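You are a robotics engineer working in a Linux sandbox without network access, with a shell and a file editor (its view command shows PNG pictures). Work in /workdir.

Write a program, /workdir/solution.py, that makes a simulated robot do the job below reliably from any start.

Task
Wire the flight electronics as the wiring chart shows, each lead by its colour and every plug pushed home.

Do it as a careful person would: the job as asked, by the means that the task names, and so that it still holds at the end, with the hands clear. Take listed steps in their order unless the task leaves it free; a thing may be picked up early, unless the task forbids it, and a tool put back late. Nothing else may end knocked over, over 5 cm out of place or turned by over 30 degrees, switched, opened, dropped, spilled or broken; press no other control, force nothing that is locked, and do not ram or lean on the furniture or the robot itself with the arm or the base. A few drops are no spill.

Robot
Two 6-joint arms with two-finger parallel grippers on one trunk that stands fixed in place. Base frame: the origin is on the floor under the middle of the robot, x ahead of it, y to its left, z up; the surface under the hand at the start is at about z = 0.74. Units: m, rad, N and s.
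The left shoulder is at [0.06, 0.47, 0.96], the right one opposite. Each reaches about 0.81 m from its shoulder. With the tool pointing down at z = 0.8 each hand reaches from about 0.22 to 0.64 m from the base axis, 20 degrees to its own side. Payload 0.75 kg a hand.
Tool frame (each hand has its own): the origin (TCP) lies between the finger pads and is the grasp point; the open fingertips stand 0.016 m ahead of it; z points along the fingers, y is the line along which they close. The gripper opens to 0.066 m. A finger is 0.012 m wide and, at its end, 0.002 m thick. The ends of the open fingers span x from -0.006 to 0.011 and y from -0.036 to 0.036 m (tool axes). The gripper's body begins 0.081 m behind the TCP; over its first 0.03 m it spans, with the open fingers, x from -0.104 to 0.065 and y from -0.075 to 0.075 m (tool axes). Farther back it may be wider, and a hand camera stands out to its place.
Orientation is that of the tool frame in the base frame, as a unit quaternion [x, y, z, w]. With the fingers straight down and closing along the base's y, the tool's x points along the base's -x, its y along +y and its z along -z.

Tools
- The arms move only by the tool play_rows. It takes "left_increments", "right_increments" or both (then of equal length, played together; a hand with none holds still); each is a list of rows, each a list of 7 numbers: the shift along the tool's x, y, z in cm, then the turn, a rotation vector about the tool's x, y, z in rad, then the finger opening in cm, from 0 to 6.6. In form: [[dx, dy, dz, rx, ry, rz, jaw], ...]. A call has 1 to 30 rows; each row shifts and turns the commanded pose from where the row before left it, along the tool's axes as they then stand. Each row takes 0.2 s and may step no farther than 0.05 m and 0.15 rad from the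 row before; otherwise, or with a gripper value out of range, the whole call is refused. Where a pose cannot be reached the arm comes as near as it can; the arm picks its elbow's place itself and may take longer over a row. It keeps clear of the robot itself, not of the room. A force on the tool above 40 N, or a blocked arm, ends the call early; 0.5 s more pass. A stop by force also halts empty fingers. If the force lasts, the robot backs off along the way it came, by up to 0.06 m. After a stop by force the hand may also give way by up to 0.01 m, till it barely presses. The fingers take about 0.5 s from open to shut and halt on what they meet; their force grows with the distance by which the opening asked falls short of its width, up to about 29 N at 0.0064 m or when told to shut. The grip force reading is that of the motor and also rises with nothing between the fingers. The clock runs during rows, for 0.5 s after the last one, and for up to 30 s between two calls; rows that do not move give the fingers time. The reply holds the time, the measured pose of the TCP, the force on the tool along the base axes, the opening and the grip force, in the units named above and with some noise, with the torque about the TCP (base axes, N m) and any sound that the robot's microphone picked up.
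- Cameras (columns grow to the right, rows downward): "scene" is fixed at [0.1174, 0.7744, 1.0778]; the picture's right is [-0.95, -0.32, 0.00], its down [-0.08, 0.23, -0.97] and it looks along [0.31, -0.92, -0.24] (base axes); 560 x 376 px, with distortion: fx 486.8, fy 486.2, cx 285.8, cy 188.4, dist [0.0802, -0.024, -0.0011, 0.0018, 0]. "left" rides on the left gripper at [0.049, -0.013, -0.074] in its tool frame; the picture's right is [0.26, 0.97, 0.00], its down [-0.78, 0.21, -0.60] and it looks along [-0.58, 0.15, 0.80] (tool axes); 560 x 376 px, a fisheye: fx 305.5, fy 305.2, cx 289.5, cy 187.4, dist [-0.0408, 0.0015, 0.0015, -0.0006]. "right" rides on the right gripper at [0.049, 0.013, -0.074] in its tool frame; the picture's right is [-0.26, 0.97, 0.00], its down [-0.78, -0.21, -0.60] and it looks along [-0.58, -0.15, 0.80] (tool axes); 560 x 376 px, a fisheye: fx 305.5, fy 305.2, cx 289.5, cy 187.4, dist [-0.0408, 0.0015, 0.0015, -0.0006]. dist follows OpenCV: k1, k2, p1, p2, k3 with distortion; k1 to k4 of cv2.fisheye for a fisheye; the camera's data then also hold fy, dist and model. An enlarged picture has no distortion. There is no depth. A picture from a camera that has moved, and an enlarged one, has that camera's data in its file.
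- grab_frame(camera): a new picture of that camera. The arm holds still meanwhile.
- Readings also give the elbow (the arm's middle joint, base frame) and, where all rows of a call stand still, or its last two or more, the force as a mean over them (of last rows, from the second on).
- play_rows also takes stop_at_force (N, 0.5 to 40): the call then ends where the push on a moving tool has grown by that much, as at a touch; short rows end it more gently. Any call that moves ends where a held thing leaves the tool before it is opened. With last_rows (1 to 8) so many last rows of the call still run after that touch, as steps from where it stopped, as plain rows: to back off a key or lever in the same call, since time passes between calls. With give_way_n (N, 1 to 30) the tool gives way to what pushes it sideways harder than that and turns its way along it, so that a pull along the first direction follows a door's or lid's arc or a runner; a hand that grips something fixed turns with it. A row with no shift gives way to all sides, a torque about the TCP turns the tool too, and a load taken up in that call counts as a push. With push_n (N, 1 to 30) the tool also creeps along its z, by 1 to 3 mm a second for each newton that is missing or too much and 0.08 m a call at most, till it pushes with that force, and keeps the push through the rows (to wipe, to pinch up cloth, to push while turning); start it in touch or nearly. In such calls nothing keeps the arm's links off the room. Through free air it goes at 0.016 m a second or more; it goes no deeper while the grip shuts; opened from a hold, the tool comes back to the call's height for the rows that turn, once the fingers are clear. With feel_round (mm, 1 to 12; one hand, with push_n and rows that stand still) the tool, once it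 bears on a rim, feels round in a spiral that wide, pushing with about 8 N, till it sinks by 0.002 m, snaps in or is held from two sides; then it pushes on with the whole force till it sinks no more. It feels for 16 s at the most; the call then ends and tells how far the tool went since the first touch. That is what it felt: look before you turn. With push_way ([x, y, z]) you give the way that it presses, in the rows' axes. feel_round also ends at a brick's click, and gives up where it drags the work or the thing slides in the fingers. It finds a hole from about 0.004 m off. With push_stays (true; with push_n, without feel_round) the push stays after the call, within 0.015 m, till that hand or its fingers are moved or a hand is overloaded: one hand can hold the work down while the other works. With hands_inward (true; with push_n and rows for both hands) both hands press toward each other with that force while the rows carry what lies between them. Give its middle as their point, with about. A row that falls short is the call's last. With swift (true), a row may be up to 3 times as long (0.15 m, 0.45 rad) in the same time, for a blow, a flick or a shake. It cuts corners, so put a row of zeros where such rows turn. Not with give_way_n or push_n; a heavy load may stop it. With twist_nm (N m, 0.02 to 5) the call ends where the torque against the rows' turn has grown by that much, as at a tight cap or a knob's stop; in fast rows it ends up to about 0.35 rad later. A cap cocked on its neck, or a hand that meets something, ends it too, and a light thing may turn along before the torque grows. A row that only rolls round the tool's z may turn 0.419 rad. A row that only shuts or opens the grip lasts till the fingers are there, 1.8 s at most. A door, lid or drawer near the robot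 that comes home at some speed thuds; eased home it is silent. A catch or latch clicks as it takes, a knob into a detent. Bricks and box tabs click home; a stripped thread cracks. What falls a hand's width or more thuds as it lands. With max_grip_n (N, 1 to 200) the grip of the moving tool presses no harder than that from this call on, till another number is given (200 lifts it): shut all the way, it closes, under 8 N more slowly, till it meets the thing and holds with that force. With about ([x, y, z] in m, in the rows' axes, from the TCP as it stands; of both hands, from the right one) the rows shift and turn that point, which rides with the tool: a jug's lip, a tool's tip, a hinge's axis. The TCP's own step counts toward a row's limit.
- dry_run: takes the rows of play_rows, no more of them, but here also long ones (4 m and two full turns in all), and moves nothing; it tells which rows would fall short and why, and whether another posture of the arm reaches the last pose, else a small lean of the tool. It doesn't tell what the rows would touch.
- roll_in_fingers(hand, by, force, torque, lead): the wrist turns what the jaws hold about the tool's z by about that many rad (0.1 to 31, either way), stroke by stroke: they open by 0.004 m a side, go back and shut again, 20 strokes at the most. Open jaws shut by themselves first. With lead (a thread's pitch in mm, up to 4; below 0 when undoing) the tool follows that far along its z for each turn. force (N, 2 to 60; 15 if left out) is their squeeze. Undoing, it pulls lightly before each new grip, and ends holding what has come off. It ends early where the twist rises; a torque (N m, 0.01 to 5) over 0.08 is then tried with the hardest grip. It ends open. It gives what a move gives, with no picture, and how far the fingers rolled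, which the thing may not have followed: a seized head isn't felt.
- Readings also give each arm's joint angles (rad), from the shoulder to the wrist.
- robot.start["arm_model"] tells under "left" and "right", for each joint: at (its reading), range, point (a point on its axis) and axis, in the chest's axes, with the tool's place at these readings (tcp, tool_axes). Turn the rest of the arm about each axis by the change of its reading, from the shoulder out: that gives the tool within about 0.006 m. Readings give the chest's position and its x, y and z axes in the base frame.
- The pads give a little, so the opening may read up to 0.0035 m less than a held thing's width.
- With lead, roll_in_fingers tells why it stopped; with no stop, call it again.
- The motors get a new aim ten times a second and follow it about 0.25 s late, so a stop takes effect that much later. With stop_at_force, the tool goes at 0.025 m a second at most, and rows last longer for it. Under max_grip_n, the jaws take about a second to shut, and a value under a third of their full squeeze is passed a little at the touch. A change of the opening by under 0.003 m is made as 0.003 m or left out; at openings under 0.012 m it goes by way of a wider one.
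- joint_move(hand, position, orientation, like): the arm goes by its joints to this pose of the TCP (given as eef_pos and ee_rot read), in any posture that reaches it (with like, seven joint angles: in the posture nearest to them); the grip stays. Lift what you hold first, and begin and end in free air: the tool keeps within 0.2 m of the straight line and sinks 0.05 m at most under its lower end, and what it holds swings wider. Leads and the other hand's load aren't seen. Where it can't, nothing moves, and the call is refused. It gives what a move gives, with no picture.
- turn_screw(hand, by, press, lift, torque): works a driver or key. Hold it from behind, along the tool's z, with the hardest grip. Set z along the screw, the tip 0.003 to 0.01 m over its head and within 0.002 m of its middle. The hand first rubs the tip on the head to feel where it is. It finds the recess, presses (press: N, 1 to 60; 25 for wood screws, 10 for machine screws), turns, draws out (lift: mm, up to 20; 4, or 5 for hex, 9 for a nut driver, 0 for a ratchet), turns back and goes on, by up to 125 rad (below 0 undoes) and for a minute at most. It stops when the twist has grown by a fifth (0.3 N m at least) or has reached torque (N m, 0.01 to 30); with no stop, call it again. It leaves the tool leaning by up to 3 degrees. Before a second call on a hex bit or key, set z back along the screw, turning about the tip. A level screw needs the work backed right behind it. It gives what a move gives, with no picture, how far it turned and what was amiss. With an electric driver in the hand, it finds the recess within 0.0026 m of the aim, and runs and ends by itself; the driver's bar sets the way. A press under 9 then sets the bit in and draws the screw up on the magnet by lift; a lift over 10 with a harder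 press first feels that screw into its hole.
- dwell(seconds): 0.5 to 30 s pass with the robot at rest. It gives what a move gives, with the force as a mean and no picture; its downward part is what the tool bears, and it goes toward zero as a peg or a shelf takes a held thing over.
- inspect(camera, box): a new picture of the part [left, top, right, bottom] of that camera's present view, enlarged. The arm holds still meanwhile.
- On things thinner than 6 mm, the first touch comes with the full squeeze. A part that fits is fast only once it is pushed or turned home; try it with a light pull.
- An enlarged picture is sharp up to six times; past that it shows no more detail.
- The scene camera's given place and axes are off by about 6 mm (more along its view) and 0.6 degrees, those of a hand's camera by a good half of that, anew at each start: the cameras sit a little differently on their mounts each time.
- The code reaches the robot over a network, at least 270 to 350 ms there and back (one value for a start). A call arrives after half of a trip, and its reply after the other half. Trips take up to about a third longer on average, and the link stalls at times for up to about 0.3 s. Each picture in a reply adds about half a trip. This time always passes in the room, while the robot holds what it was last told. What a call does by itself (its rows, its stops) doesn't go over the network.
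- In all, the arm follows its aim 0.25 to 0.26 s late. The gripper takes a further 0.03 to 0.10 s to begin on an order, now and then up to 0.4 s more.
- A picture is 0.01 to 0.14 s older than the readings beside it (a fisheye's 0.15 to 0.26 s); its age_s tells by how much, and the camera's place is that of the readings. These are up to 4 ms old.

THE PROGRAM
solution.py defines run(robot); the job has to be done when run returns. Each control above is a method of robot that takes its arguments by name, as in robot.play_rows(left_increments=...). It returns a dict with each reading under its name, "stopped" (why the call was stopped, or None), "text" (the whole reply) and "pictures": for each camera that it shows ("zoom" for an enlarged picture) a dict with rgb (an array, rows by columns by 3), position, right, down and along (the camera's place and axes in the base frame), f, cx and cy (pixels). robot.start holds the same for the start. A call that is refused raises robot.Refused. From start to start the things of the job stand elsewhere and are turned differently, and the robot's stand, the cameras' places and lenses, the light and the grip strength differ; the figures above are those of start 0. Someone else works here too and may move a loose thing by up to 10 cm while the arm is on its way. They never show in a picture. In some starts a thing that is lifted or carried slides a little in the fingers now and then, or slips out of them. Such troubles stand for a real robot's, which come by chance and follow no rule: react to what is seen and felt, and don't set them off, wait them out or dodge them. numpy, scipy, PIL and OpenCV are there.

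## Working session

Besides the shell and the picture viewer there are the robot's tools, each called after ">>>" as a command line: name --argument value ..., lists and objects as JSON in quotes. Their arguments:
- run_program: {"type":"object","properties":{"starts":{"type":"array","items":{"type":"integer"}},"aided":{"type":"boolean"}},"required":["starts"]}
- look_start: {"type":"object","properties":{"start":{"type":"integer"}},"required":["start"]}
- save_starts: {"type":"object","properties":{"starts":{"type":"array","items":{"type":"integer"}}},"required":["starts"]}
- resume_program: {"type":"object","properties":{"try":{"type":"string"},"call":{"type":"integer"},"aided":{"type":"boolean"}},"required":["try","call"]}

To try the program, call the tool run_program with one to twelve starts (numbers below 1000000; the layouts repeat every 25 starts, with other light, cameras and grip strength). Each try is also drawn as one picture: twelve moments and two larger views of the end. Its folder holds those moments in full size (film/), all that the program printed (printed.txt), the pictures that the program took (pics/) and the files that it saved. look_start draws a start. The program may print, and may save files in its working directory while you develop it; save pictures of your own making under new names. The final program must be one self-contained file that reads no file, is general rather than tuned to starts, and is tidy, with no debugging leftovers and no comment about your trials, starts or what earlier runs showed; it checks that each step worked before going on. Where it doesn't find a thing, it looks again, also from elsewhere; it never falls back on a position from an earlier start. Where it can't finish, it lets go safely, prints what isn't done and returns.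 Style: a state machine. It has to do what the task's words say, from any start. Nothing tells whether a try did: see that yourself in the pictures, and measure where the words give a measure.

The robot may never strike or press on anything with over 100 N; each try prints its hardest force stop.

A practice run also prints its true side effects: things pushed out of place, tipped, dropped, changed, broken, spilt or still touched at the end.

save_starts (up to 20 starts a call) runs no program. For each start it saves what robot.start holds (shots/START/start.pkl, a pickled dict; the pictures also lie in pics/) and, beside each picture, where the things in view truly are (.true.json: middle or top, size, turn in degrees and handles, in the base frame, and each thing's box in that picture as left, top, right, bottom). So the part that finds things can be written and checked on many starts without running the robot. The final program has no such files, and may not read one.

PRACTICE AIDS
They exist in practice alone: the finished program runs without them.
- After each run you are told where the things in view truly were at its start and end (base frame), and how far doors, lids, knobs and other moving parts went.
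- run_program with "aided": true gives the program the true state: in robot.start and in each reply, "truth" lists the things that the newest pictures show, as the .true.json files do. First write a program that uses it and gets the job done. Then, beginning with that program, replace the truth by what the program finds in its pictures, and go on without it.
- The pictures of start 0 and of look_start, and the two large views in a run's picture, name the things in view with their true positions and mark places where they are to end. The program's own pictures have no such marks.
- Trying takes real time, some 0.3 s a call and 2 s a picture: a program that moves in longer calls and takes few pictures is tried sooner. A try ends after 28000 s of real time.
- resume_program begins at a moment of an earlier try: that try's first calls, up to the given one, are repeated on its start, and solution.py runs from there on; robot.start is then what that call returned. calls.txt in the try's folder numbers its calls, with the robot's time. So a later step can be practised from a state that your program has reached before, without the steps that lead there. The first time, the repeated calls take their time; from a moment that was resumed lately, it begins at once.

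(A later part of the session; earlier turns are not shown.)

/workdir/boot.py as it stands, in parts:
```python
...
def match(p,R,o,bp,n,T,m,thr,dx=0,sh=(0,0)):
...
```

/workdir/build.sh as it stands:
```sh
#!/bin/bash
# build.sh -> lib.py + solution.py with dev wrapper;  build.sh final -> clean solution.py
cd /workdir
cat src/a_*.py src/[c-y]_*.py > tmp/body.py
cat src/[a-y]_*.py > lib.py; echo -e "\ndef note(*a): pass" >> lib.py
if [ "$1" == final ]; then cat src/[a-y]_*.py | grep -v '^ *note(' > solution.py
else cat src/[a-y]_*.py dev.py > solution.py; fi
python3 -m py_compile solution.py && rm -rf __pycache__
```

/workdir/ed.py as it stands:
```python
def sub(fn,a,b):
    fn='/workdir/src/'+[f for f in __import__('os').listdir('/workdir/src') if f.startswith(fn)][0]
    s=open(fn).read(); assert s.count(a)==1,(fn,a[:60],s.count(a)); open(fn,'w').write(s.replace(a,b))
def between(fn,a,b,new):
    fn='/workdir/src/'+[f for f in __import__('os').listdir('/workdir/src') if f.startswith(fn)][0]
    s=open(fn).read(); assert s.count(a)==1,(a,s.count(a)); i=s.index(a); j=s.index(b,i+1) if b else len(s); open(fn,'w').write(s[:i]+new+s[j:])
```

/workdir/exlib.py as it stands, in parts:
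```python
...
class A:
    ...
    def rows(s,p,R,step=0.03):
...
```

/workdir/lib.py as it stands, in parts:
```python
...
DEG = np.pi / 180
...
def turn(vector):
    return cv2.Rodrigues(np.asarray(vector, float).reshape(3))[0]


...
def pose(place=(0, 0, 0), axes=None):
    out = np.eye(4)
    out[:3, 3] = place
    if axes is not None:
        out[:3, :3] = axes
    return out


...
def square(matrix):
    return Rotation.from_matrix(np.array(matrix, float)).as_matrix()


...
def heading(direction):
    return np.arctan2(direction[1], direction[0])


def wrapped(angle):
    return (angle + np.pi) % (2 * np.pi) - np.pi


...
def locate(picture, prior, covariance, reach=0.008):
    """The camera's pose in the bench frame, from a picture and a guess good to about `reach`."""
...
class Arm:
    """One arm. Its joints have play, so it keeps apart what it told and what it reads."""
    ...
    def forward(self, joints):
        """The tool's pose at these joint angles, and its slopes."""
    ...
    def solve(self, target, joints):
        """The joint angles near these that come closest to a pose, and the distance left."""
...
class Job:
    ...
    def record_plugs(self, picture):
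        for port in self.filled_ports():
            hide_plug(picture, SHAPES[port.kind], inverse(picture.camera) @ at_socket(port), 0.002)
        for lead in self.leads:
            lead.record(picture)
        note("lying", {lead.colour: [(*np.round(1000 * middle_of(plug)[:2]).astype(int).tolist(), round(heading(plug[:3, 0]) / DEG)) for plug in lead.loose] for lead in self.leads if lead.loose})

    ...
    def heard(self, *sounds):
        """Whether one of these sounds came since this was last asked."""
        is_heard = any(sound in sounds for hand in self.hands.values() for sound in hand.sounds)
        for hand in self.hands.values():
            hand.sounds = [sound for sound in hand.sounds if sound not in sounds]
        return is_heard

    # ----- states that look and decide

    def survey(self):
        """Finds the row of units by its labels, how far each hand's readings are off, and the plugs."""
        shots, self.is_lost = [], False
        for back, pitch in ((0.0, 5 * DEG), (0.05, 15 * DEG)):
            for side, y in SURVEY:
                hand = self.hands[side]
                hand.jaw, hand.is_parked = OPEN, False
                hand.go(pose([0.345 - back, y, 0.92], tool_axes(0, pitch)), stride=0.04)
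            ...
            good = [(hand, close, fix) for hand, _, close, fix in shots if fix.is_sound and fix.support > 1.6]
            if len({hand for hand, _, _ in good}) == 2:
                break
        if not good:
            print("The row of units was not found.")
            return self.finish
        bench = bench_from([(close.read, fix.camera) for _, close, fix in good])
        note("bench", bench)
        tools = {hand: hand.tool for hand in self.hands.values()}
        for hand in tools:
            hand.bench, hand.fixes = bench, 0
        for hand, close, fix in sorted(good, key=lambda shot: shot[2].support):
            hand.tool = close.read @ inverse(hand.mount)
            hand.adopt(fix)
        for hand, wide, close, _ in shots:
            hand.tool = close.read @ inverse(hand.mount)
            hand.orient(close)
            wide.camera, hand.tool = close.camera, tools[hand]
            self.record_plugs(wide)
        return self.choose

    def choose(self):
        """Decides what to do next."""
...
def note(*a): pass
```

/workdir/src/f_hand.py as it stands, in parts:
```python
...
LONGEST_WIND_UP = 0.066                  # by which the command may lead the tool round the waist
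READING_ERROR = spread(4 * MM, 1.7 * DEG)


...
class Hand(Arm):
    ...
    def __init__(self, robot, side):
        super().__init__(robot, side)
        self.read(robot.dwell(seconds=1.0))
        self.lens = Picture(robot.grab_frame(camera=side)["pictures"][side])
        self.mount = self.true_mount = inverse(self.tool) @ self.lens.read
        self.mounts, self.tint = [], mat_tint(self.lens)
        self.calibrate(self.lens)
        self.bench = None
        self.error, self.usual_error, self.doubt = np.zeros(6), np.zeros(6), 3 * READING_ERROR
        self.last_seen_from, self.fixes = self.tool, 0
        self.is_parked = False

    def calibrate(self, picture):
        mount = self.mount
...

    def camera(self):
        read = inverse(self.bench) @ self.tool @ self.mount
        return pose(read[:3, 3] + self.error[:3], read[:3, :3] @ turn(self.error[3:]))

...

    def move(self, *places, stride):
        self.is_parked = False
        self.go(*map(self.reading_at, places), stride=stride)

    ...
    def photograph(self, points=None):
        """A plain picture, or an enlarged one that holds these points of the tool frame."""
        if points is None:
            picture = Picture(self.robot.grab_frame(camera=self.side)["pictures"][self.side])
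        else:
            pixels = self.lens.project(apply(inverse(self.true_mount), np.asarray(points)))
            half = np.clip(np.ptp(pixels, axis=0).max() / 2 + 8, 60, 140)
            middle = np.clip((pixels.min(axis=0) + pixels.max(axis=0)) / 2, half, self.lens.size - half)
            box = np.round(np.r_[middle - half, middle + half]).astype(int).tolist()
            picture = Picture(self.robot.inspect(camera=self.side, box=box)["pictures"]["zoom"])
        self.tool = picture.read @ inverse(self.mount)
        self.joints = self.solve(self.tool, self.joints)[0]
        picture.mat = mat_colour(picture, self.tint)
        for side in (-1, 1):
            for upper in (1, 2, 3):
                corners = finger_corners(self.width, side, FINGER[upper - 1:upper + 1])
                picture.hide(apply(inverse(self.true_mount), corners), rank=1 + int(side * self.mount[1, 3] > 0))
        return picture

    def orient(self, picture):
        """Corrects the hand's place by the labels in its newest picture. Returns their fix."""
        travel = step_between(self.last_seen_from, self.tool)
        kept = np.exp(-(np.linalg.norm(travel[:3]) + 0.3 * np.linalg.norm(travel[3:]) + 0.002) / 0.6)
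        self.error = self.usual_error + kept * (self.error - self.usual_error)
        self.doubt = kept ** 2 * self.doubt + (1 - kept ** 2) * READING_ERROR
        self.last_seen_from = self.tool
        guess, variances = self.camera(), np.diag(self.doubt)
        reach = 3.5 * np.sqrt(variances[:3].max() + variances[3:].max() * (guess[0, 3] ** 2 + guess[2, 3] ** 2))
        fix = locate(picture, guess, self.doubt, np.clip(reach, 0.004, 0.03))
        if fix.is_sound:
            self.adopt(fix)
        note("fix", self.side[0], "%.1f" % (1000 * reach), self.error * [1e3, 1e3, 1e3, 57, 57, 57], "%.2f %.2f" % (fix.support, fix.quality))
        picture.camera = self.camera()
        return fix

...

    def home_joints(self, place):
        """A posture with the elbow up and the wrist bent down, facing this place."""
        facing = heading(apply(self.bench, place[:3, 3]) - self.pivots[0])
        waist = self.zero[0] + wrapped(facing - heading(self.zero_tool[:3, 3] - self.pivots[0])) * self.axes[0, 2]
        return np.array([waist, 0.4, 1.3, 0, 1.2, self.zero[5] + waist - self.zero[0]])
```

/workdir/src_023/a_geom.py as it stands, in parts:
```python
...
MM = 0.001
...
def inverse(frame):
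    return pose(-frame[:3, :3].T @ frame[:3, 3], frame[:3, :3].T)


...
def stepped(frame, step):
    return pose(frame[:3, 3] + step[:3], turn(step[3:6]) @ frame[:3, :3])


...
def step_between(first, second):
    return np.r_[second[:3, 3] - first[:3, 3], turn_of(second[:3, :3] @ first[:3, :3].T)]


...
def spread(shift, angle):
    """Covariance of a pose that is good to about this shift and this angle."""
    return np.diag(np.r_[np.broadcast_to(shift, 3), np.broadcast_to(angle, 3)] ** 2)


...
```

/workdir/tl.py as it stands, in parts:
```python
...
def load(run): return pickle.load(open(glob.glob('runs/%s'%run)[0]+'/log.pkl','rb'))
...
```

```bash
cd /workdir && grep -n "is_sound" -B6 -A3 src/c_bench.py | head -60; cat > t_err.py <<'EOF'
import pickle,glob,re,sys
import numpy as np
from lib import *
out=[]
for d in sorted(glob.glob('runs/02[2345]_*')):
    s,L=pickle.load(open(d+'/log.pkl','rb'))
    class R: start=s
    arms={k[0]:Arm(R,k) for k in('left','right')}
    bench=None; rows=[]
    for l in open(d+'/trace.txt'):
        m=re.match(r'(\d+) bench \[(.*)\]',l)
        if m:
            v=np.array(m[2].split(),float); bench=pose(v[:3]/1000,turn(v[3:]*DEG)); nb=int(m[1])
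        m=re.match(r'(\d+) fix (.) (\S+) \[(.*)\] (\S+) (\S+)',l)
        if m and int(m[1])>nb:
            n=int(m[1]); o=L[n-1][2]; last=L[n-1][3]
            if not o.get('pictures'): continue
            p=list(o['pictures'].values())[0]
            read=pose(p['position'],square(np.c_[p['right'],p['down'],p['along']]))
            a=arms[m[2]]; a.read(last)
            e=np.array(m[4].split(),float)/[1e3,1e3,1e3,57,57,57]
            tool,J=a.forward(a.joints)
            rows.append(dict(n=n,side=m[2],read=read,e=e,support=float(m[5]),q=float(m[6]),joints=a.joints.copy(),tool=tool,J=J,bench=bench,width=a.width,zoom='zoom' in o['pictures']))
    out.append((d,rows)); print(d,len(rows))
pickle.dump(out,open('tmp/errs.pkl','wb'))
EOF
./build.sh && python3 t_err.py
```

```text
82-
83-    `support` counts the labels that match, in parts; `quality` is the share of the edges in sight that match.
84-    """
85-
86-    def __init__(self, camera, covariance, support=0.0, quality=0.0):
87-        self.camera, self.covariance, self.support, self.quality = camera, covariance, support, quality
88:        self.is_sound = support > 0.25 and quality > 0.55 or support > 0.15 and quality > 0.85
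89-
90-
91-def ports_in_view(picture, camera, margin=0.0):
runs/022_start4 88
runs/022_start6 97
runs/022_start7 99
runs/022_start8 100
runs/023_start10 122
runs/023_start11 135
runs/023_start12 97
runs/023_start13 94
runs/023_start14 102
runs/023_start15 105
runs/023_start16 239
runs/023_start9 105
runs/024_start10 35
runs/025_start16 104
runs/025_start17 99
runs/025_start18 106
runs/025_start19 180
runs/025_start20 114
runs/025_start21 132
runs/025_start22 113
runs/025_start23 140
```

```bash
cd /workdir && cat > t_err2.py <<'EOF'
import pickle,numpy as np
from lib import *
np.set_printoptions(suppress=True,precision=1,linewidth=200)
out=pickle.load(open('tmp/errs.pkl','rb'))
# per run/hand: model error (base frame: dp of camera, drot) = Jcam(q) dq + const(pos in base) + const rot in cam frame
def Jcam(r):
    J=r['J'].copy(); lever=r['read'][:3,3]-r['tool'][:3,3]
    J[:3]+=np.cross(J[3:].T,lever).T; return J
def ebase(r):
    return np.r_[r['bench'][:3,:3]@r['e'][:3], r['read'][:3,:3]@r['e'][3:]]
def yaw(r): return heading(-(r['bench'][:3,:3].T@r['tool'][:3,1])*-1)-np.pi/2
res=[]
for d,rows in out:
    for side in 'lr':
        R=[r for r in rows if r['side']==side and r['support']>0.9 and r['q']>0.7]
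        for a,b in zip(R,R[1:]):
            dy=abs(wrapped(yaw(b)-yaw(a)))/DEG
            eb=ebase(b); ea=ebase(a)
            cam=np.r_[ea[:3],b['read'][:3,:3]@a['e'][3:]]
            dq=np.linalg.solve(Jcam(a).T@np.diag([1,1,1,.04,.04,.04])@Jcam(a)+1e-3*np.eye(6),Jcam(a).T@np.diag([1,1,1,.04,.04,.04])@ea)
            jq=ea+(Jcam(b)-Jcam(a))@dq
            # point-error on the mat 0.13 along the tool z from camera
            ray=b['tool'][:3,2]*0.14
            f=lambda p:(np.linalg.norm(((p-eb)[:3]+np.cross((p-eb)[3:],ray))[:2])*1000, np.linalg.norm((p-eb)[3:])/DEG)
            res.append((dy,np.linalg.norm(b['tool'][:3,3]-a['tool'][:3,3]),*f(cam),*f(ea),*f(jq)))
res=np.array(res)
for lo,hi in((0,5),(5,15),(15,30),(30,45),(45,100)):
    m=(res[:,0]>=lo)&(res[:,0]<hi)
    if m.any(): print(lo,hi,m.sum(),'cam/bench/joint  rms',np.sqrt((res[m,2:]**2).mean(0)),'max',res[m,2:].max(0))
for d,rows in out:
    if '025_start19' in d or '023_start16' in d:
        for side in 'lr':
            R=[r for r in rows if r['side']==side and r['support']>0.9 and r['q']>0.7]
            print(d,side,np.mean([r['e'] for r in R],0)*[1e3,1e3,1e3,57,57,57],np.std([r['e'] for r in R],0)*[1e3,1e3,1e3,57,57,57])
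EOF
python3 t_err2.py; grep -n "hover\|found" runs/025_start19/trace.txt | grep -v STATE | tail -24 | cut -c1-120
```

```text
0 5 573 cam/bench/joint  rms [4.3 1.2 4.  1.2 3.1 0.6] max [17.6  6.  13.4  4.9 17.   1.9]
runs/023_start16 l [ 4.9 12.  -7.1  5.   3.8 -5.8] [0.7 1.3 0.9 0.1 0.7 0.5]
runs/023_start16 r [-3.3 -4.5 -4.1  1.8  0.7 -1.2] [0.9 1.1 2.4 0.3 0.4 0.4]
runs/025_start19 l [ 2.6  1.7 -1.3  1.6 -0.2 -0.2] [1.6 3.6 1.  0.3 0.7 0.3]
runs/025_start19 r [-3.1 -1.4 -2.   0.1  1.3 -1.5] [0.9 0.5 1.  0.5 0.2 0.1]
380:208 found [-159.6 13.4 -0.9 -0.7 0.6 -68.3]  1.00
386:210 hover None  0.00
393:212 found [-159.5 13.3 -1.0 -0.1 0.5 -68.2]  1.00
399:214 hover None  0.00
406:216 found [-95.5 -48.4 3.6 1.0 0.4 18.7]  0.99
412:218 hover [-94.7 -47.9 6.6 0.0 0.9 18.2]  0.98
476:262 found [-60.6 -337.8 7.4 0.4 0.1 3.3]  0.88
482:264 hover [-59.5 -338.1 7.0 0.0 -1.8 3.6]  0.97
521:291 found [-56.4 -106.9 2.0 0.1 0.1 24.8]  1.00
527:293 hover [-58.1 -104.5 4.2 -0.2 -0.8 25.7]  0.97
568:320 found [-116.6 8.8 4.5 -0.3 0.4 70.9]  0.98
574:322 hover [-114.9 11.6 5.3 -1.6 1.9 69.2]  0.92
613:349 found [-28.4 -161.1 3.8 -0.1 0.0 14.2]  0.97
619:351 hover [-30.2 -160.3 4.9 0.5 -1.7 14.9]  0.96
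662:380 found [-141.0 -335.9 7.0 0.1 0.6 10.4]  0.99
668:382 hover [-140.2 -336.0 6.5 -0.6 0.1 10.9]  0.96
707:409 found [-61.5 -281.5 6.0 0.2 -0.0 0.4]  0.96
713:411 hover [-61.8 -281.4 5.7 0.0 -1.6 0.6]  0.95
796:472 found [-138.2 -300.2 4.6 1.1 0.6 -55.4]  0.90
802:474 hover [-141.6 -300.1 4.7 1.6 0.7 -55.4]  0.89
941:554 found [-24.7 -117.9 6.6 0.0 0.0 80.0]  0.00
952:558 found [-52.4 -109.0 6.6 0.0 0.0 90.0]  0.00
975:568 found [-26.0 -146.0 6.6 -0.0 -0.0 -90.0]  0.00
986:572 found [-19.9 -62.6 6.6 0.0 0.0 80.0]  0.00
```

```bash
cd /workdir && sed -n 372,400p runs/025_start19/trace.txt | cut -c1-170; cat > t_hv.py <<'EOF'
import sys,pickle,glob,re
import numpy as np
from lib import *
np.set_printoptions(suppress=True,precision=1,linewidth=200)
# find -> hover differences
rows=[]
for d in sorted(glob.glob('runs/02[2345]_*')):
    f=None; side=None
    for l in open(d+'/trace.txt'):
        m=re.match(r'(\d+) fix (.) (\S+) \[(.*)\] (\S+) (\S+)',l)
        if m: side=m[2]; sup=float(m[5])
        m=re.match(r'(\d+) found \[(.*)\]',l)
        if m: f=np.array(m[2].split(),float); fs=(side,sup)
        m=re.match(r'(\d+) hover \[(.*)\]',l)
        if m:
            h=np.array(m[2].split(),float); e=np.hypot(*(h-f)[:2])
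            rows.append((abs(f[5]),e,fs[0]==side))
            if e>7: print(d[5:],m[1],f[[0,1,5]],(h-f)[[0,1,2,5]],fs,(side,sup))
        if ' hover None' in l: print(d[5:],l.strip(),f[[0,1,5]],fs,(side,sup))
rows=np.array(rows)
for lo,hi in((0,10),(10,25),(25,45),(45,180)):
    m=(rows[:,0]>=lo)&(rows[:,0]<hi); print(lo,hi,m.sum(),np.sqrt((rows[m,1]**2).mean()),rows[m,1].max())
EOF
python3 t_hv.py
```

```text
206 fix r 34.4 [-1.2 -0.8 0.5 0.9 0.9 -1.6] 0.00 0.00
206 hover None  0.00
206 STATE choose
206 order b0>1:0.4 y1>1:0.0 r0>0:0.0 y0>0:0.0 w1>1:0.0 r1>1:0.0 o0>0:0.0 o1>1:0.0 w0>0:0.0
206 ===== blue FLIGHT COMPUTER GPS 
206 STATE find
208 fix r 37.3 [-1.2 -0.8 0.5 0.9 0.9 -1.6] 2.41 0.42
208 lying {'blue': [(-169, 27, -70)], 'red': [(-74, -112, 30), (-48, -164, 20)], 'yellow': [(-129, 2, 20), (-112, -52, 20)], 'orange': [(-167, -284, 10), (-155, -339, 10)
208 found [-159.6 13.4 -0.9 -0.7 0.6 -68.3]  1.00
208 STATE plan
208 rooms [30.0 30.0 30.0 30.0 30.0 30.0 30.0 30.0 30.0 30.0 30.0 30.0 30.0 30.0 30.0 30.0 30.0 12.5]
208 grasp right pitch 20 station 18 opening 31.3 aside 0.0 spare 16.9  roll 0 
208 STATE hover
210 fix r 34.0 [-1.2 -0.8 0.5 0.9 0.9 -1.6] 0.00 0.00
210 hover None  0.00
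210 STATE choose
210 order b0>1:0.4 y1>1:0.0 r0>0:0.0 y0>0:0.0 w1>1:0.0 r1>1:0.0 o0>0:0.0 o1>1:0.0 w0>0:0.0
210 ===== blue FLIGHT COMPUTER GPS 
210 STATE find
212 fix r 37.4 [-1.2 -0.8 0.5 0.9 0.9 -1.6] 2.52 0.45
212 lying {'blue': [(-169, 27, -70)], 'red': [(-74, -112, 30), (-48, -164, 20)], 'yellow': [(-129, 2, 20), (-111, -52, 20)], 'orange': [(-167, -284, 10), (-155, -339, 10)
212 found [-159.5 13.3 -1.0 -0.1 0.5 -68.2]  1.00
212 STATE plan
212 rooms [30.0 30.0 30.0 30.0 30.0 30.0 30.0 30.0 30.0 30.0 30.0 30.0 30.0 30.0 30.0 30.0 30.0 12.5]
212 grasp right pitch 20 station 18 opening 31.3 aside 0.0 spare 16.9  roll 0 
212 STATE hover
214 fix r 33.5 [-1.1 -0.8 0.5 0.9 0.9 -1.6] 0.00 0.00
214 hover None  0.00
214 STATE choose
022_start4 228 [ -87.7 -487.8  -60.6] [-4.6 -6.5  3.9  2.6] ('r', 0.67) ('r', 0.0)
022_start6 56 [ -93.4 -160.3  -22.1] [-0.1 -7.9 -1.7 -2. ] ('r', 3.51) ('r', 0.0)
022_start6 304 [-84.7  84.2  16. ] [-5.7 -8.9  1.  -1. ] ('l', 3.0) ('l', 0.0)
022_start6 359 [-107.3  137.8   19.9] [-5.  -5.   1.6  0.1] ('l', 2.87) ('l', 0.0)
022_start6 387 [-22.  277.3 -11.6] [-15.6 -11.   -4.1  -1.8] ('l', 0.88) ('l', 0.0)
022_start7 64 [-101.2  187.   -27.3] [15.   0.6  4.9  1.2] ('l', 1.93) ('l', 0.0)
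022_start7 341 [-116.7 -161.    77.8] [-4.6  7.2  2.3 -0.4] ('r', 2.72) ('r', 0.0)
022_start8 97 [ -62.8 -148.8  -14.9] [-0.5 -7.4  3.2 -1.4] ('r', 1.85) ('r', 0.0)
022_start8 99 [ -62.8 -148.8  -14.9] [ 2.  -8.6  1.7 -1.3] ('r', 1.85) ('r', 0.0)
022_start8 328 [-81.2 231.8   4.5] [ 3.2 12.6 -1.1  3. ] ('l', 1.89) ('l', 0.0)
023_start10 248 [-110.5 -455.5  -70.8] [-5.7 -5.1 -2.8  2.4] ('r', 0.67) ('r', 0.0)
023_start10 400 [-150.3   59.4  -45.3] [ 25.6 -21.2 -24.3  36.4] ('l', 3.04) ('l', 0.0)
023_start10 411 [-150.2   59.2  -47.2] [ 17.9 -18.6 -17.7  28.7] ('l', 2.95) ('l', 0.0)
023_start10 413 [-150.2   59.2  -47.2] [ 5.3 -9.9 -9.8 17.9] ('l', 2.95) ('l', 0.0)
023_start10 418 [-155.1   62.9  -32. ] [ 6.1 -6.8 -5.3 17.5] ('l', 3.09) ('r', 0.0)
023_start10 435 [-175.2   61.4 -165.2] [-18.5   1.3   7.6   1.2] ('r', 3.54) ('l', 0.0)
023_start10 451 [-171.7   52.6  142. ] [-19.2   2.6  18.5  -8.1] ('l', 3.42) ('r', 0.0)
023_start10 453 [-171.7   52.6  142. ] [-19.1   2.9  18.6  -7.9] ('l', 3.42) ('r', 0.0)
023_start10 466 [-173.    55.4   19.4] [18.3 19.3  8.6  2. ] ('r', 3.56) ('l', 0.0)
023_start11 151 [-138.7 -290.8   10.3] [-0.5  7.4  0.6  2.2] ('r', 3.34) ('r', 0.0)
023_start11 252 [-144.8 -222.    79.2] [-11.   -2.7  -6.1   1.4] ('r', 3.04) ('r', 0.0)
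023_start11 283 [-115.3 -210.3   -7. ] [-1.7  7.3  2.3  0.8] ('r', 2.82) ('r', 0.0)
023_start11 346 [ -40.7 -419.7  -39.5] [6.4 6.8 3.3 1.2] ('r', 0.77) ('r', 0.15)
023_start11 358 [ -63.2 -498.2  -55. ] [ 3.6  6.5 11.4  4.6] ('r', 0.36) ('r', 0.0)
023_start11 360 [ -63.2 -498.2  -55. ] [7.1 2.4 9.7 4.8] ('r', 0.36) ('r', 0.0)
023_start11 367 [ -64.8 -496.7  -54.5] [5.4 5.1 8.7 4.3] ('r', 0.33) ('r', 0.0)
023_start11 369 [ -64.8 -496.7  -54.5] [8.6 1.3 7.7 4.4] ('r', 0.33) ('r', 0.0)
023_start11 383 [ -68.9 -485.   -14.4] [ 7.9  8.1 -2.7  4.4] ('r', 0.27) ('r', 0.0)
023_start11 385 [ -68.9 -485.   -14.4] [ 8.1  8.  -2.8  4.5] ('r', 0.27) ('r', 0.0)
023_start11 396 [ -66.4 -503.5  -24.1] [4.8 7.9 2.  2.4] ('r', 0.24) ('r', 0.0)
023_start11 500 [-95.2 125.2 -13.4] [13.9 -2.7  8.9 -0.2] ('l', 2.24) ('l', 0.0)
023_start11 530 [-119.5  -53.3    4.5] [-7.1 12.7  9.8  3.3] ('r', 3.17) ('r', 0.0)
023_start11 557 [-198.    39.3   83. ] [-11.9  -0.2  -4.9   3. ] ('r', 3.01) ('r', 0.0)
023_start12 65 [-120.2 -139.1   11.5] [-2.8  7.8  3.1  1.5] ('r', 3.64) ('r', 0.0)
023_start12 125 [-65.9 175.   -1.4] [ 9.2 13.2  2.8  2.9] ('l', 1.92) ('l', 0.0)
023_start13 259 [-68.3 216.   -4.2] [  3.1 -11.    5.5  -2.1] ('l', 1.92) ('l', 0.05)
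023_start14 345 [-78.1 198.1 -20.2] [2.8 8.1 1.9 2.1] ('l', 1.78) ('l', 0.07)
023_start15 92 [ -92.2 -123.6   34.8] [ 7.1  1.1  3.9 -0.4] ('r', 2.81) ('r', 0.0)
023_start15 189 [-84.5 -22.7  49.4] [ 7.2  3.7  5.2 -1.1] ('r', 3.34) ('r', 0.0)
023_start15 378 [-176.2   21.7  -28.8] [-7.3 -2.9  1.  -0.8] ('r', 3.65) ('r', 0.0)
023_start16 25 [-49.   55.2 -32.8] [-20.2  -5.9   0.5  -1.7] ('l', 0.86) ('l', 0.13)
023_start16 45 [-77.2  72.    1.6] [-13.1 -10.4   5.9  -1.2] ('l', 0.7) ('l', 0.0)
023_start16 64 [-80.1  71.9   3.8] [-11.7 -11.6   5.2  -1.7] ('l', 0.79) ('l', 0.0)
023_start16 83 [-78.9  77.    7.4] [-10.3 -10.9   5.4  -1.6] ('l', 0.64) ('l', 0.0)
023_start16 102 [-79.1  73.8   8.7] [-10.7 -10.9   5.6  -1.2] ('l', 1.17) ('l', 0.0)
023_start16 121 [-80.1  73.7  10.8] [ -9.8 -10.8   5.6  -0.9] ('l', 0.76) ('l', 0.0)
023_start16 140 [-80.1  72.4  11. ] [ -9.6 -11.3   5.3  -1.1] ('l', 0.84) ('l', 0.0)
023_start16 159 [-80.6  80.1  14.5] [ -8.8 -11.6   6.2  -1. ] ('l', 0.73) ('l', 0.0)
023_start16 178 [-77.1  78.5  14.2] [-10.3 -11.2   7.   -1. ] ('l', 0.74) ('l', 0.0)
023_start16 197 [-79.7  73.9  13.5] [ -9.4 -11.4   7.2  -1. ] ('l', 0.76) ('l', 0.0)
023_start16 216 [-79.9  82.4  16.7] [ -9.4 -11.3   7.7  -1.3] ('l', 0.81) ('l', 0.0)
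023_start16 235 [-81.1  73.2  13.8] [ -8.4 -10.9   5.   -1.1] ('l', 0.67) ('l', 0.0)
023_start16 254 [-80.4  74.1  14.6] [ -8.5 -10.9   5.7  -0.8] ('l', 0.81) ('l', 0.0)
023_start16 273 [-79.1  75.2  15.2] [ -9.7 -10.7   7.3  -0.8] ('l', 0.89) ('l', 0.0)
023_start16 292 [-25.3 221.8  -4.1] [-10.1 -23.5   5.8  -2.1] ('l', 0.52) ('l', 0.0)
023_start16 311 [-95.3  52.8 -37.5] [-16.9  -1.4  -1.4  -3.5] ('l', 0.87) ('l', 0.0)
023_start16 313 [-95.3  52.8 -37.5] [-19.9  -2.7  -1.7  -5. ] ('l', 0.87) ('l', 0.0)
023_start16 323 [-89.9  51.1 -40. ] [-14.9  -2.2  -0.1  -3. ] ('l', 0.71) ('l', 0.0)
023_start16 325 [-89.9  51.1 -40. ] [-17.9  -2.6  -0.3  -4.2] ('l', 0.71) ('l', 0.0)
023_start16 336 [-114.5   87.9   -3.6] [-17.6 -19.5   8.4  -3.4] ('l', 0.97) ('l', 0.0)
023_start16 355 [-77.8 146.7   4. ] [-14.2 -20.8   8.3  -2.6] ('l', 0.78) ('l', 0.0)
023_start16 374 [-77.8 144.2   2.7] [-13.8 -20.5   7.8  -2. ] ('l', 0.73) ('l', 0.0)
023_start16 393 [-80.1 143.8   3.2] [-12.2 -20.6   7.2  -2. ] ('l', 0.76) ('l', 0.0)
023_start16 412 [-78.4 145.1   3.5] [-13.5 -20.6   7.3  -2.5] ('l', 0.77) ('l', 0.0)
023_start16 431 [-78.  146.9   3.2] [-13.5 -20.3   7.2  -1.9] ('l', 0.79) ('l', 0.0)
023_start16 450 [-75.4 144.2   3.9] [-14.1 -20.9   9.2  -2.4] ('l', 0.74) ('l', 0.0)
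023_start16 469 [-80.5 144.8   3. ] [-12.2 -20.7   6.7  -1.9] ('l', 0.73) ('l', 0.0)
023_start16 488 [-79.9 146.2   3.6] [-12.8 -20.6   7.1  -2.6] ('l', 0.71) ('l', 0.0)
023_start16 507 [-79.2 146.7   3.5] [-14.5 -20.8   8.6  -2.5] ('l', 0.79) ('l', 0.0)
023_start16 526 [-78.1 147.2   4.2] [-14.5 -21.1   9.7  -2.8] ('l', 0.73) ('l', 0.0)
023_start16 632 [-140.1  -84.3   18.8] [-4.2  7.8  1.2  0.5] ('r', 3.15) ('r', 0.0)
023_start9 278 [-73.9  72.4 -18.1] [7.4 4.8 4.8 4. ] ('l', 2.84) ('l', 0.0)
023_start9 324 [-98.9 210.2  18.7] [-12.4  17.6  -3.5   4.1] ('l', 1.94) ('l', 0.0)
023_start9 360 [-55.7 126.2 -30. ] [ 9.1 -3.   8.4  2.7] ('l', 2.25) ('l', 0.08)
023_start9 387 [-118.   267.6   43.3] [-17.    6.6  -0.5   1.5] ('l', 1.11) ('l', 0.0)
023_start9 398 [-120.7  272.8   50.6] [-19.2   5.5  -1.5   1.4] ('l', 1.32) ('l', 0.0)
023_start9 411 [-123.4  273.9   51.2] [-19.9   4.2  -1.1   2. ] ('l', 1.26) ('l', 0.0)
023_start9 422 [-128.3  277.9   53.3] [-20.2   4.6  -1.4   1.5] ('l', 1.14) ('l', 0.0)
023_start9 433 [-130.4  281.2   55.3] [-21.1   4.   -1.7   1.3] ('l', 1.17) ('l', 0.0)
024_start10 21 [-49.9 199.6  11.2] [-1.6 -8.7  1.8 -0.5] ('l', 1.64) ('l', 0.0)
024_start10 94 [-55.7 195.5   4.5] [ -3.3 -10.7   5.5  -2. ] ('l', 1.64) ('l', 0.0)
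025_start16 21 [-65.8  58.2 -28. ] [-9.6 -8.5 -0.7 -3.7] ('l', 3.26) ('l', 0.0)
025_start16 52 [-36.7 224.7   2.4] [10.7 20.3  3.  -7.2] ('l', 1.92) ('l', 0.06)
025_start16 89 [-94.2  72.6   8.8] [ 20.6 -28.6   2.1  -3.5] ('l', 3.21) ('l', 0.16)
025_start16 96 [-39.2 108.5 -31.7] [-8.2 -1.2  0.  -2.5] ('l', 2.04) ('l', 0.09)
025_start16 124 [-29.  200.9  20. ] [  6.7 -10.1   7.6  -1.5] ('l', 1.83) ('l', 0.12)
025_start16 154 [-89.8  80.1   9.4] [ 2.7 -8.9  5.2 -3.7] ('l', 3.12) ('l', 0.0)
025_start16 156 [-89.8  80.1   9.4] [ 1.5 -7.3  4.9 -3.3] ('l', 3.12) ('l', 0.0)
025_start16 168 [-134.8   67.3    3.8] [  0.7 -27.   12.3  -5.5] ('l', 3.62) ('l', 0.14)
025_start16 378 [-141.9  -83.8   45.3] [-3.   6.5  3.7  0.6] ('r', 2.89) ('r', 0.0)
025_start17 21 [-71.3  84.8  23.1] [ 0.5 -7.2  5.7 -0.3] ('l', 2.73) ('l', 0.0)
025_start17 323 [-97.9 190.7 -20.1] [ 3.5 -8.6  2.6 -1.4] ('l', 1.92) ('l', 0.0)
025_start18 23 [-51.2 -55.8 -27.5] [4.6 5.9 5.  0.3] ('r', 3.47) ('r', 0.19)
025_start18 54 [ -60.1 -166.1  -15.7] [1.  9.4 2.  1.4] ('r', 2.97) ('r', 0.0)
025_start18 237 [ -90.4 -276.5  -57.1] [9.2 3.2 1.6 0.4] ('r', 3.27) ('r', 0.0)
025_start18 276 [-171.  -458.1  -49.4] [6.8 5.  2.9 0.7] ('r', 1.56) ('r', 0.0)
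025_start19 120 [-177.6  130.2  -86.7] [-5.4 10.5  1.7  0.3] ('l', 3.66) ('l', 0.0)
025_start19 131 [-127.4  109.5  -49.7] [-8.4  3.9 -0.2 -0.7] ('l', 3.32) ('l', 0.0)
025_start19 142 [-126.7   27.3  -62.7] [-10.6   7.1   3.3  -1.2] ('l', 3.75) ('l', 0.0)
025_start19 153 [-130.7   26.6  -62.1] [-8.8  7.1  1.  -1.1] ('l', 3.8) ('l', 0.0)
025_start19 164 [-130.2   25.5  -60.2] [-6.7  6.7 -1.5 -0.9] ('l', 3.88) ('l', 0.0)
025_start19 175 [-130.9   26.2  -59.4] [-5.9  6.2 -2.6 -1.4] ('l', 3.79) ('l', 0.0)
025_start19 186 [-172.3   32.3  -87.6] [ 0.3 11.7 -1.3 -1.1] ('l', 3.83) ('l', 0.0)
025_start19 198 hover None  0.00 [-161.1   12.1  -68.1] ('l', 3.99) ('r', 0.0)
025_start19 202 hover None  0.00 [-159.    13.2  -68.5] ('r', 2.32) ('r', 0.0)
025_start19 206 hover None  0.00 [-159.6   13.2  -68.3] ('r', 2.42) ('r', 0.0)
025_start19 210 hover None  0.00 [-159.6   13.4  -68.3] ('r', 2.41) ('r', 0.0)
025_start19 214 hover None  0.00 [-159.5   13.3  -68.2] ('r', 2.52) ('r', 0.0)
025_start20 165 [-116.7   10.    84.1] [-6.1 11.   6.8 -4.6] ('r', 3.69) ('r', 0.0)
025_start20 224 [-117.9 -431.8  -21. ] [-4.1 -7.   0.3 -0.9] ('r', 1.69) ('r', 0.0)
025_start20 253 [ -58.  -378.8  -27.2] [-5.5 -8.2  0.5 -0.3] ('r', 2.38) ('r', 0.0)
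025_start20 361 [-81.6 179.8  -2.4] [-8.3 -6.7 -1.4 -0.5] ('l', 1.7) ('l', 0.0)
025_start21 130 [ -89.1 -143.4   20.2] [ 2.  -7.7  6.5 -1.9] ('r', 2.18) ('r', 0.0)
025_start21 275 [-68.6 177.4 -21.6] [6.4 3.7 4.8 2.2] ('l', 1.93) ('l', 0.0)
025_start21 426 [-114.9 -483.8  -63.8] [-12.3  -2.1  -2.4   0.9] ('r', 0.25) ('r', 0.0)
025_start22 171 [ -62.5 -412.7  -21. ] [9.2 9.7 5.3 2.5] ('r', 1.8) ('r', 0.0)
025_start22 182 [ -39.6 -284.5  -33.9] [15.5  6.3  7.9  1.7] ('r', 2.57) ('r', 0.1)
025_start22 217 [ -82.6 -465.2  -21.1] [8.8 7.6 4.5 2.1] ('r', 0.69) ('r', 0.0)
025_start22 276 [-43.8 -32.9  35.3] [-15.4  10.2  -0.5   5. ] ('r', 2.73) ('r', 0.0)
025_start22 310 [ -67.4 -234.5  -17.3] [4.4 6.7 6.7 1.4] ('r', 2.79) ('r', 0.0)
025_start22 340 [ -62.9 -166.   -23.3] [14.  16.4 13.   3.7] ('r', 2.32) ('r', 0.0)
025_start22 342 [ -62.9 -166.   -23.3] [8.9 6.1 6.5 1.7] ('r', 2.32) ('r', 0.0)
025_start22 357 [ -32.4 -169.7    4.8] [-2.4 23.   6.3  5.1] ('r', 2.06) ('r', 0.0)
025_start22 373 [ -75.  -422.2  -16.9] [ 7.3 10.5  4.8  2.5] ('r', 1.59) ('r', 0.0)
025_start22 385 [ -79.9 -467.7  -11.9] [4.  9.8 2.5 2.5] ('r', 0.72) ('r', 0.0)
025_start22 414 [ -63.5 -323.9   60.2] [-23.   -3.4  -8.2   1.7] ('r', 2.32) ('r', 0.0)
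025_start22 445 [-105.4  -19.3   27.1] [-13.6  18.2   4.    5.4] ('r', 3.19) ('r', 0.0)
025_start23 136 [-84.3  71.4  23.1] [ 6.8 -3.5  6.7 -0.1] ('r', 3.31) ('l', 0.0)
025_start23 194 [-123.6  181.6  -35. ] [  4.1 -14.8   5.4  -2.2] ('l', 1.97) ('l', 0.0)
025_start23 208 [-139.9  229.7    2.4] [  9.2 -11.6   8.6  -1.2] ('l', 1.94) ('l', 0.0)
0 10 117 10.937807871124862 35.24656011584677
10 25 124 7.926664880580753 26.59661632614195
25 45 76 8.31092337640175 22.720035211240315
45 180 64 11.111424301141597 33.23853185686757
```

```bash
cd /workdir; cat > t_err3.py <<'EOF'
import pickle,re,numpy as np,sys
from lib import *
np.set_printoptions(suppress=True,precision=2,linewidth=200)
out=pickle.load(open('tmp/errs.pkl','rb'))
def Jcam(r):
    J=r['J'].copy(); lever=r['read'][:3,3]-r['tool'][:3,3]
    J[:3]+=np.cross(J[3:].T,lever).T; return J
def ebase(r): return np.r_[r['bench'][:3,:3]@r['e'][:3], r['read'][:3,:3]@r['e'][3:]]
def design(r):
    A=np.zeros((6,15)); A[:,:6]=Jcam(r); A[:3,6:9]=np.eye(3); A[3:,9:12]=r['read'][:3,:3]; A[:3,12:15]=r['read'][:3,:3]; return A
W=1/np.repeat([0.002,0.4*DEG],3)
prior=np.r_[np.array([.5,1,1,3,3,3])*DEG,[.005]*3,[.4*DEG]*3,[.003]*3]
allr=[];ps=[]
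for d,rows in out:
    for side in 'lr':
        R=[r for r in rows if r['side']==side and r['support']>0.9 and r['q']>0.7]
        if len(R)<6: continue
        A=np.vstack([design(r)*W[:,None] for r in R]); b=np.concatenate([ebase(r)*W for r in R])
        p=np.linalg.solve(A.T@A+np.diag(prior**-2),A.T@b)
        res=np.array([ebase(r)-design(r)@p for r in R]); allr.append(res); ps.append(p)
allr=np.vstack(allr); ps=np.array(ps)
print('resid rms',np.sqrt((allr**2).mean(0))*[1e3,1e3,1e3,57,57,57])
sc=np.r_[[57]*6,[1e3]*3,[57]*3,[1e3]*3]
print('param mean',ps.mean(0)*sc); print('param sd',ps.std(0)*sc); print('max',np.abs(ps).max(0)*sc)
EOF
python3 t_err3.py
```

```text
resid rms [0.83 1.24 1.03 0.19 0.37 0.25]
param mean [ 0.08  0.27  0.14  0.09 -0.41 -0.16  0.61 -0.2   0.48  0.1  -0.04 -0.04 -0.02 -0.29 -1.28]
param sd [0.57 0.29 0.47 2.66 1.27 1.8  2.89 3.69 2.44 0.19 0.26 0.21 1.29 1.46 1.6 ]
max [ 1.52  1.01  1.    6.83  2.62  4.06  8.83 10.45  5.46  0.57  0.67  0.5   3.35  5.41  3.9 ]
```

```bash
cd /workdir && cp -r src src_025 && sed -n 1,110p src/a_geom.py | grep -n "def \|^[A-Z]" | head -40; sed -n '/^def step_between/,/^def apply/p;/^def fit_pose/,/^$/p' src/a_geom.py | head -40; sed -n '/^def locate/,$p' src/c_bench.py; grep -n "\.error\|\.doubt\|\.fixes\|usual_error\|reading_at\|\.mount\b" src/[g-j]_*.py
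```

```text
7:MM = 0.001
8:DEG = np.pi / 180
9:EX, EY, EZ = np.eye(3)
16:def turn(vector):
20:def turn_of(matrix):
24:def pose(place=(0, 0, 0), axes=None):
32:def inverse(frame):
36:def apply(frame, points):
40:def stepped(frame, step):
44:def shifted(frame, shift):
48:def step_between(first, second):
52:def square(matrix):
56:def unit(vectors):
60:def heading(direction):
64:def wrapped(angle):
68:def spread(shift, angle):
73:def sample(image, pixels):
80:def crest(values):
90:def edge_matches(grey, seen, cells, normals, size):
99:def highest(scores):
109:    def __init__(self, data):
def step_between(first, second):
    return np.r_[second[:3, 3] - first[:3, 3], turn_of(second[:3, :3] @ first[:3, :3].T)]


def square(matrix):
    return Rotation.from_matrix(np.array(matrix, float)).as_matrix()


def unit(vectors):
    return vectors / (np.linalg.norm(vectors, axis=-1, keepdims=True) + 1e-12)


def heading(direction):
    return np.arctan2(direction[1], direction[0])


def wrapped(angle):
    return (angle + np.pi) % (2 * np.pi) - np.pi


def spread(shift, angle):
    """Covariance of a pose that is good to about this shift and this angle."""
    return np.diag(np.r_[np.broadcast_to(shift, 3), np.broadcast_to(angle, 3)] ** 2)


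def sample(image, pixels):
    """Image values at an array of (column, row) places."""
    shape = pixels.shape[:-1]
    grid = pixels.astype(np.float32).reshape(-1, shape[-1], 2)
    return cv2.remap(image, grid, None, cv2.INTER_LINEAR).reshape(shape + image.shape[2:])


def crest(values):
    """Place (between samples) and height of the highest value in each row."""
    rows = np.arange(len(values))
    at = 1 + np.argmax(values[:, 1:-1], axis=1)
    before, top, after = values[rows, at - 1], values[rows, at], values[rows, at + 1]
    bend = np.minimum(before + after - 2 * top, -1e-9)
    is_crest = (top >= before) & (top >= after)
    return at + np.clip((before - after) / (2 * bend), -1, 1), np.where(is_crest, top, 0)
def locate(picture, prior, covariance, reach=0.008):
    """The camera's pose in the bench frame, from a picture and a guess good to about `reach`."""
    camera, score = roughly_placed(picture, prior, covariance, reach, reach / 4)
    if score == 0:
        return Fix(prior, covariance)
    if reach > 0.005:
        camera = roughly_placed(picture, camera, covariance, 0.004, 0.0025)[0]
    return finely_placed(picture, camera, prior, covariance)


src/j_job.py:68:            except (Halted, self.robot.Refused, np.linalg.LinAlgError, cv2.error, ValueError):
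src/j_job.py:286:            hand.bench, hand.fixes = bench, 0
src/j_job.py:288:            hand.tool = close.read @ inverse(hand.mount)
src/j_job.py:291:            hand.tool = close.read @ inverse(hand.mount)
src/j_job.py:369:            doubt = spread([4 * MM, 4 * MM, MM], [DEG, DEG, 8 * DEG]) + np.diag(np.diag(self.hand.doubt))
```

```bash
cd /workdir && cat ed.py && cat > tmp/e1.py <<'EOF'
import sys; sys.path.insert(0,'/workdir')
from ed import *
sub('f','''READING_ERROR = spread(4 * MM, 1.7 * DEG)
''','''
# How far the readings may be off, and over how long a way such an error lasts: first each joint's angle and the
# bench's place, then what is left over in the camera's pose.
ERROR_SIZES = np.r_[np.array([0.7, 0.5, 0.7, 3.5, 1.8, 2.5]) * DEG, [4 * MM] * 3, [2 * MM] * 3, [0.6 * DEG] * 3]
ERROR_SPANS = np.repeat([150.0, 0.1], [9, 6])
''')
between('f','        self.bench = None\n','        self.is_parked = False\n\n    def calibrate','''        self.set_bench(None)
''')
between('f','    def camera(self):','    def move(self','''    def set_bench(self, bench):
        self.bench, self.last_seen_from = bench, self.tool
        self.errors, self.covariance = np.zeros(len(ERROR_SIZES)), np.diag(ERROR_SIZES ** 2)

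    def leftover(self):
        return self.errors[9:] + np.r_[self.errors[6:9], 0, 0, 0]

    def camera(self):
        twist = inverse(self.forward(self.joints)[0]) @ self.forward(self.joints + self.errors[:6])[0]
        return stepped(inverse(self.bench) @ self.tool @ twist @ self.true_mount, self.leftover())

    def place(self):
        return self.camera() @ inverse(self.true_mount)

    def in_base(self, place):
        return self.bench @ stepped(place @ self.true_mount, -self.leftover()) @ inverse(self.true_mount)

    def reading_at(self, place):
        joints = self.solve(self.in_base(place), self.home_joints(place))[0]
        return self.in_base(place) @ inverse(self.forward(joints)[0]) @ self.forward(joints - self.errors[:6])[0]

''')
sub('f','''        self.tool = picture.read @ inverse(self.mount)
        self.joints = self.solve(self.tool, self.joints)[0]
        picture.mat''','''        self.read_from(picture)
        picture.mat''')
between('f','    def orient(self, picture):','    def home_joints','''    def read_from(self, picture):
        self.tool = picture.read @ inverse(self.mount)
        self.joints = self.solve(self.tool, self.joints)[0]

    def doubt(self):
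        """The covariance of the camera's pose, grown with the way gone, and that pose's slopes by the errors."""
        travel = step_between(self.last_seen_from, self.tool)
        kept = np.exp(-(np.linalg.norm(travel[:3]) + 0.3 * np.linalg.norm(travel[3:]) + 0.002) / ERROR_SPANS)
        self.errors, self.last_seen_from = kept * self.errors, self.tool
        self.covariance = np.outer(kept, kept) * self.covariance + np.diag((1 - kept ** 2) * ERROR_SIZES ** 2)
        tool, slopes = self.forward(self.joints + self.errors[:6])
        slopes[:3] += np.cross(slopes[3:].T, tool[:3, :3] @ self.true_mount[:3, 3]).T
        slopes = np.hstack([np.kron(np.eye(2), self.bench[:3, :3].T) @ slopes, np.eye(6, 3), np.eye(6)])
        return slopes @ self.covariance @ slopes.T, slopes

    def orient(self, picture):
        """Corrects the hand's place by the labels in its newest picture. Returns their fix."""
        doubt, guess = self.doubt()[0], self.camera()
        variances = np.diag(doubt)
        reach = 4 * np.sqrt(variances[:3].max() + variances[3:].max() * (guess[0, 3] ** 2 + guess[2, 3] ** 2))
        fix = locate(picture, guess, doubt, np.clip(reach, 0.004, 0.03))
        if fix.is_sound:
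            self.adopt(fix)
        note("fix", self.side[0], "%.1f" % (1000 * reach), step_between(guess, self.camera()), "%.2f %.2f" % (fix.support, fix.quality), self.errors[:6] / DEG)
        picture.camera, picture.doubt = self.camera(), fix.covariance if fix.is_sound else doubt
        return fix

    def adopt(self, fix):
        """Shares out among the errors what lies between the camera's supposed pose and this fix."""
        doubt, slopes = self.doubt()
        gain = self.covariance @ slopes.T @ np.linalg.inv(doubt)
        for _ in range(4):
            self.errors = self.errors + gain @ step_between(self.camera(), fix.camera)
        self.covariance = self.covariance - gain @ (doubt - fix.covariance - spread(0.1 * MM, 0.03 * DEG)) @ gain.T

    def ease(self, places):
        """How well the arm goes through these places in turn: 1 with room to spare, 0 or less if it cannot."""
        angles, ease = self.solve(self.in_base(places[0]), self.home_joints(places[0]))[0], 1.0
        for place in places:
            angles, miss = self.solve(self.in_base(place), angles)
            joints = angles - self.errors[:6]
            room = np.minimum(joints - self.limits[:, 0], self.limits[:, 1] - joints)
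            ease = min(ease, 1 - miss / (0.3 * MM), (joints[2] - 0.3) / 0.25, (joints[4] - 0.12) / 0.2,
                       (room[1] - 0.035) / 0.2, (room[[0, 3, 4, 5]].min() - 0.12) / 0.2)
            if ease < -0.3:
                break
        return ease

''')
between('j','        tools = {hand: hand.tool for','        return self.choose\n\n    def choose','''        for hand in self.hands.values():
            readings = hand.tool, hand.joints
            hand.set_bench(bench)
            for close, fix in [shot[1:] for shot in good if shot[0] is hand]:
                hand.read_from(close)
                hand.adopt(fix)
            for wide, close in [shot[1:3] for shot in shots if shot[0] is hand]:
                hand.read_from(close)
                hand.orient(close)
                wide.camera = close.camera
                self.record_plugs(wide)
            hand.tool, hand.joints = readings
''')
sub('j','np.diag(np.diag(self.hand.doubt))','np.diag(np.diag(self.view.doubt))')
EOF
python3 tmp/e1.py && sed -n '/^class Picture/,/def project/p' src/a_geom.py && sed -n '/^class Hand/,/def calibrate/p' src/f_hand.py
```

```text
def sub(fn,a,b):
    fn='/workdir/src/'+[f for f in __import__('os').listdir('/workdir/src') if f.startswith(fn)][0]
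    s=open(fn).read(); assert s.count(a)==1,(fn,a[:60],s.count(a)); open(fn,'w').write(s.replace(a,b))
def between(fn,a,b,new):
    fn='/workdir/src/'+[f for f in __import__('os').listdir('/workdir/src') if f.startswith(fn)][0]
    s=open(fn).read(); assert s.count(a)==1,(a,s.count(a)); i=s.index(a); j=s.index(b,i+1) if b else len(s); open(fn,'w').write(s[:i]+new+s[j:])
class Picture:
    """A hand camera's picture, plain or enlarged.

    `read` is the camera's pose as the arm reads it; `camera` is its best known pose at the bench.
    """

    def __init__(self, data):
        self.rgb = np.asarray(data["rgb"], np.float32)
        self.grey = np.sqrt(self.rgb.mean(axis=2) + 6)
        self.size = np.array(self.grey.shape[::-1])
        self.focal = np.array([data["f"], data.get("fy", data["f"])], float)
        self.centre = np.array([data["cx"], data["cy"]], float)
        self.fisheye = np.array(data["dist"], float) if data.get("model") == "fisheye" else None
        axes = np.array([data["right"], data["down"], data["along"]], float).T
        self.read = pose(data["position"], square(axes))
        self.hidden = np.zeros(self.grey.shape, np.uint8)
        self.camera = self.mat = None

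    def project(self, points):
class Hand(Arm):
    """An arm that tracks, by the labels in its pictures, how far its readings are off.

    A `place` is a true pose of the tool in the bench frame.
    """

    def __init__(self, robot, side):
        super().__init__(robot, side)
        self.read(robot.dwell(seconds=1.0))
        self.lens = Picture(robot.grab_frame(camera=side)["pictures"][side])
        self.mount = self.true_mount = inverse(self.tool) @ self.lens.read
        self.mounts, self.tint = [], mat_tint(self.lens)
        self.calibrate(self.lens)
        self.set_bench(None)
        self.is_parked = False

    def calibrate(self, picture):
```

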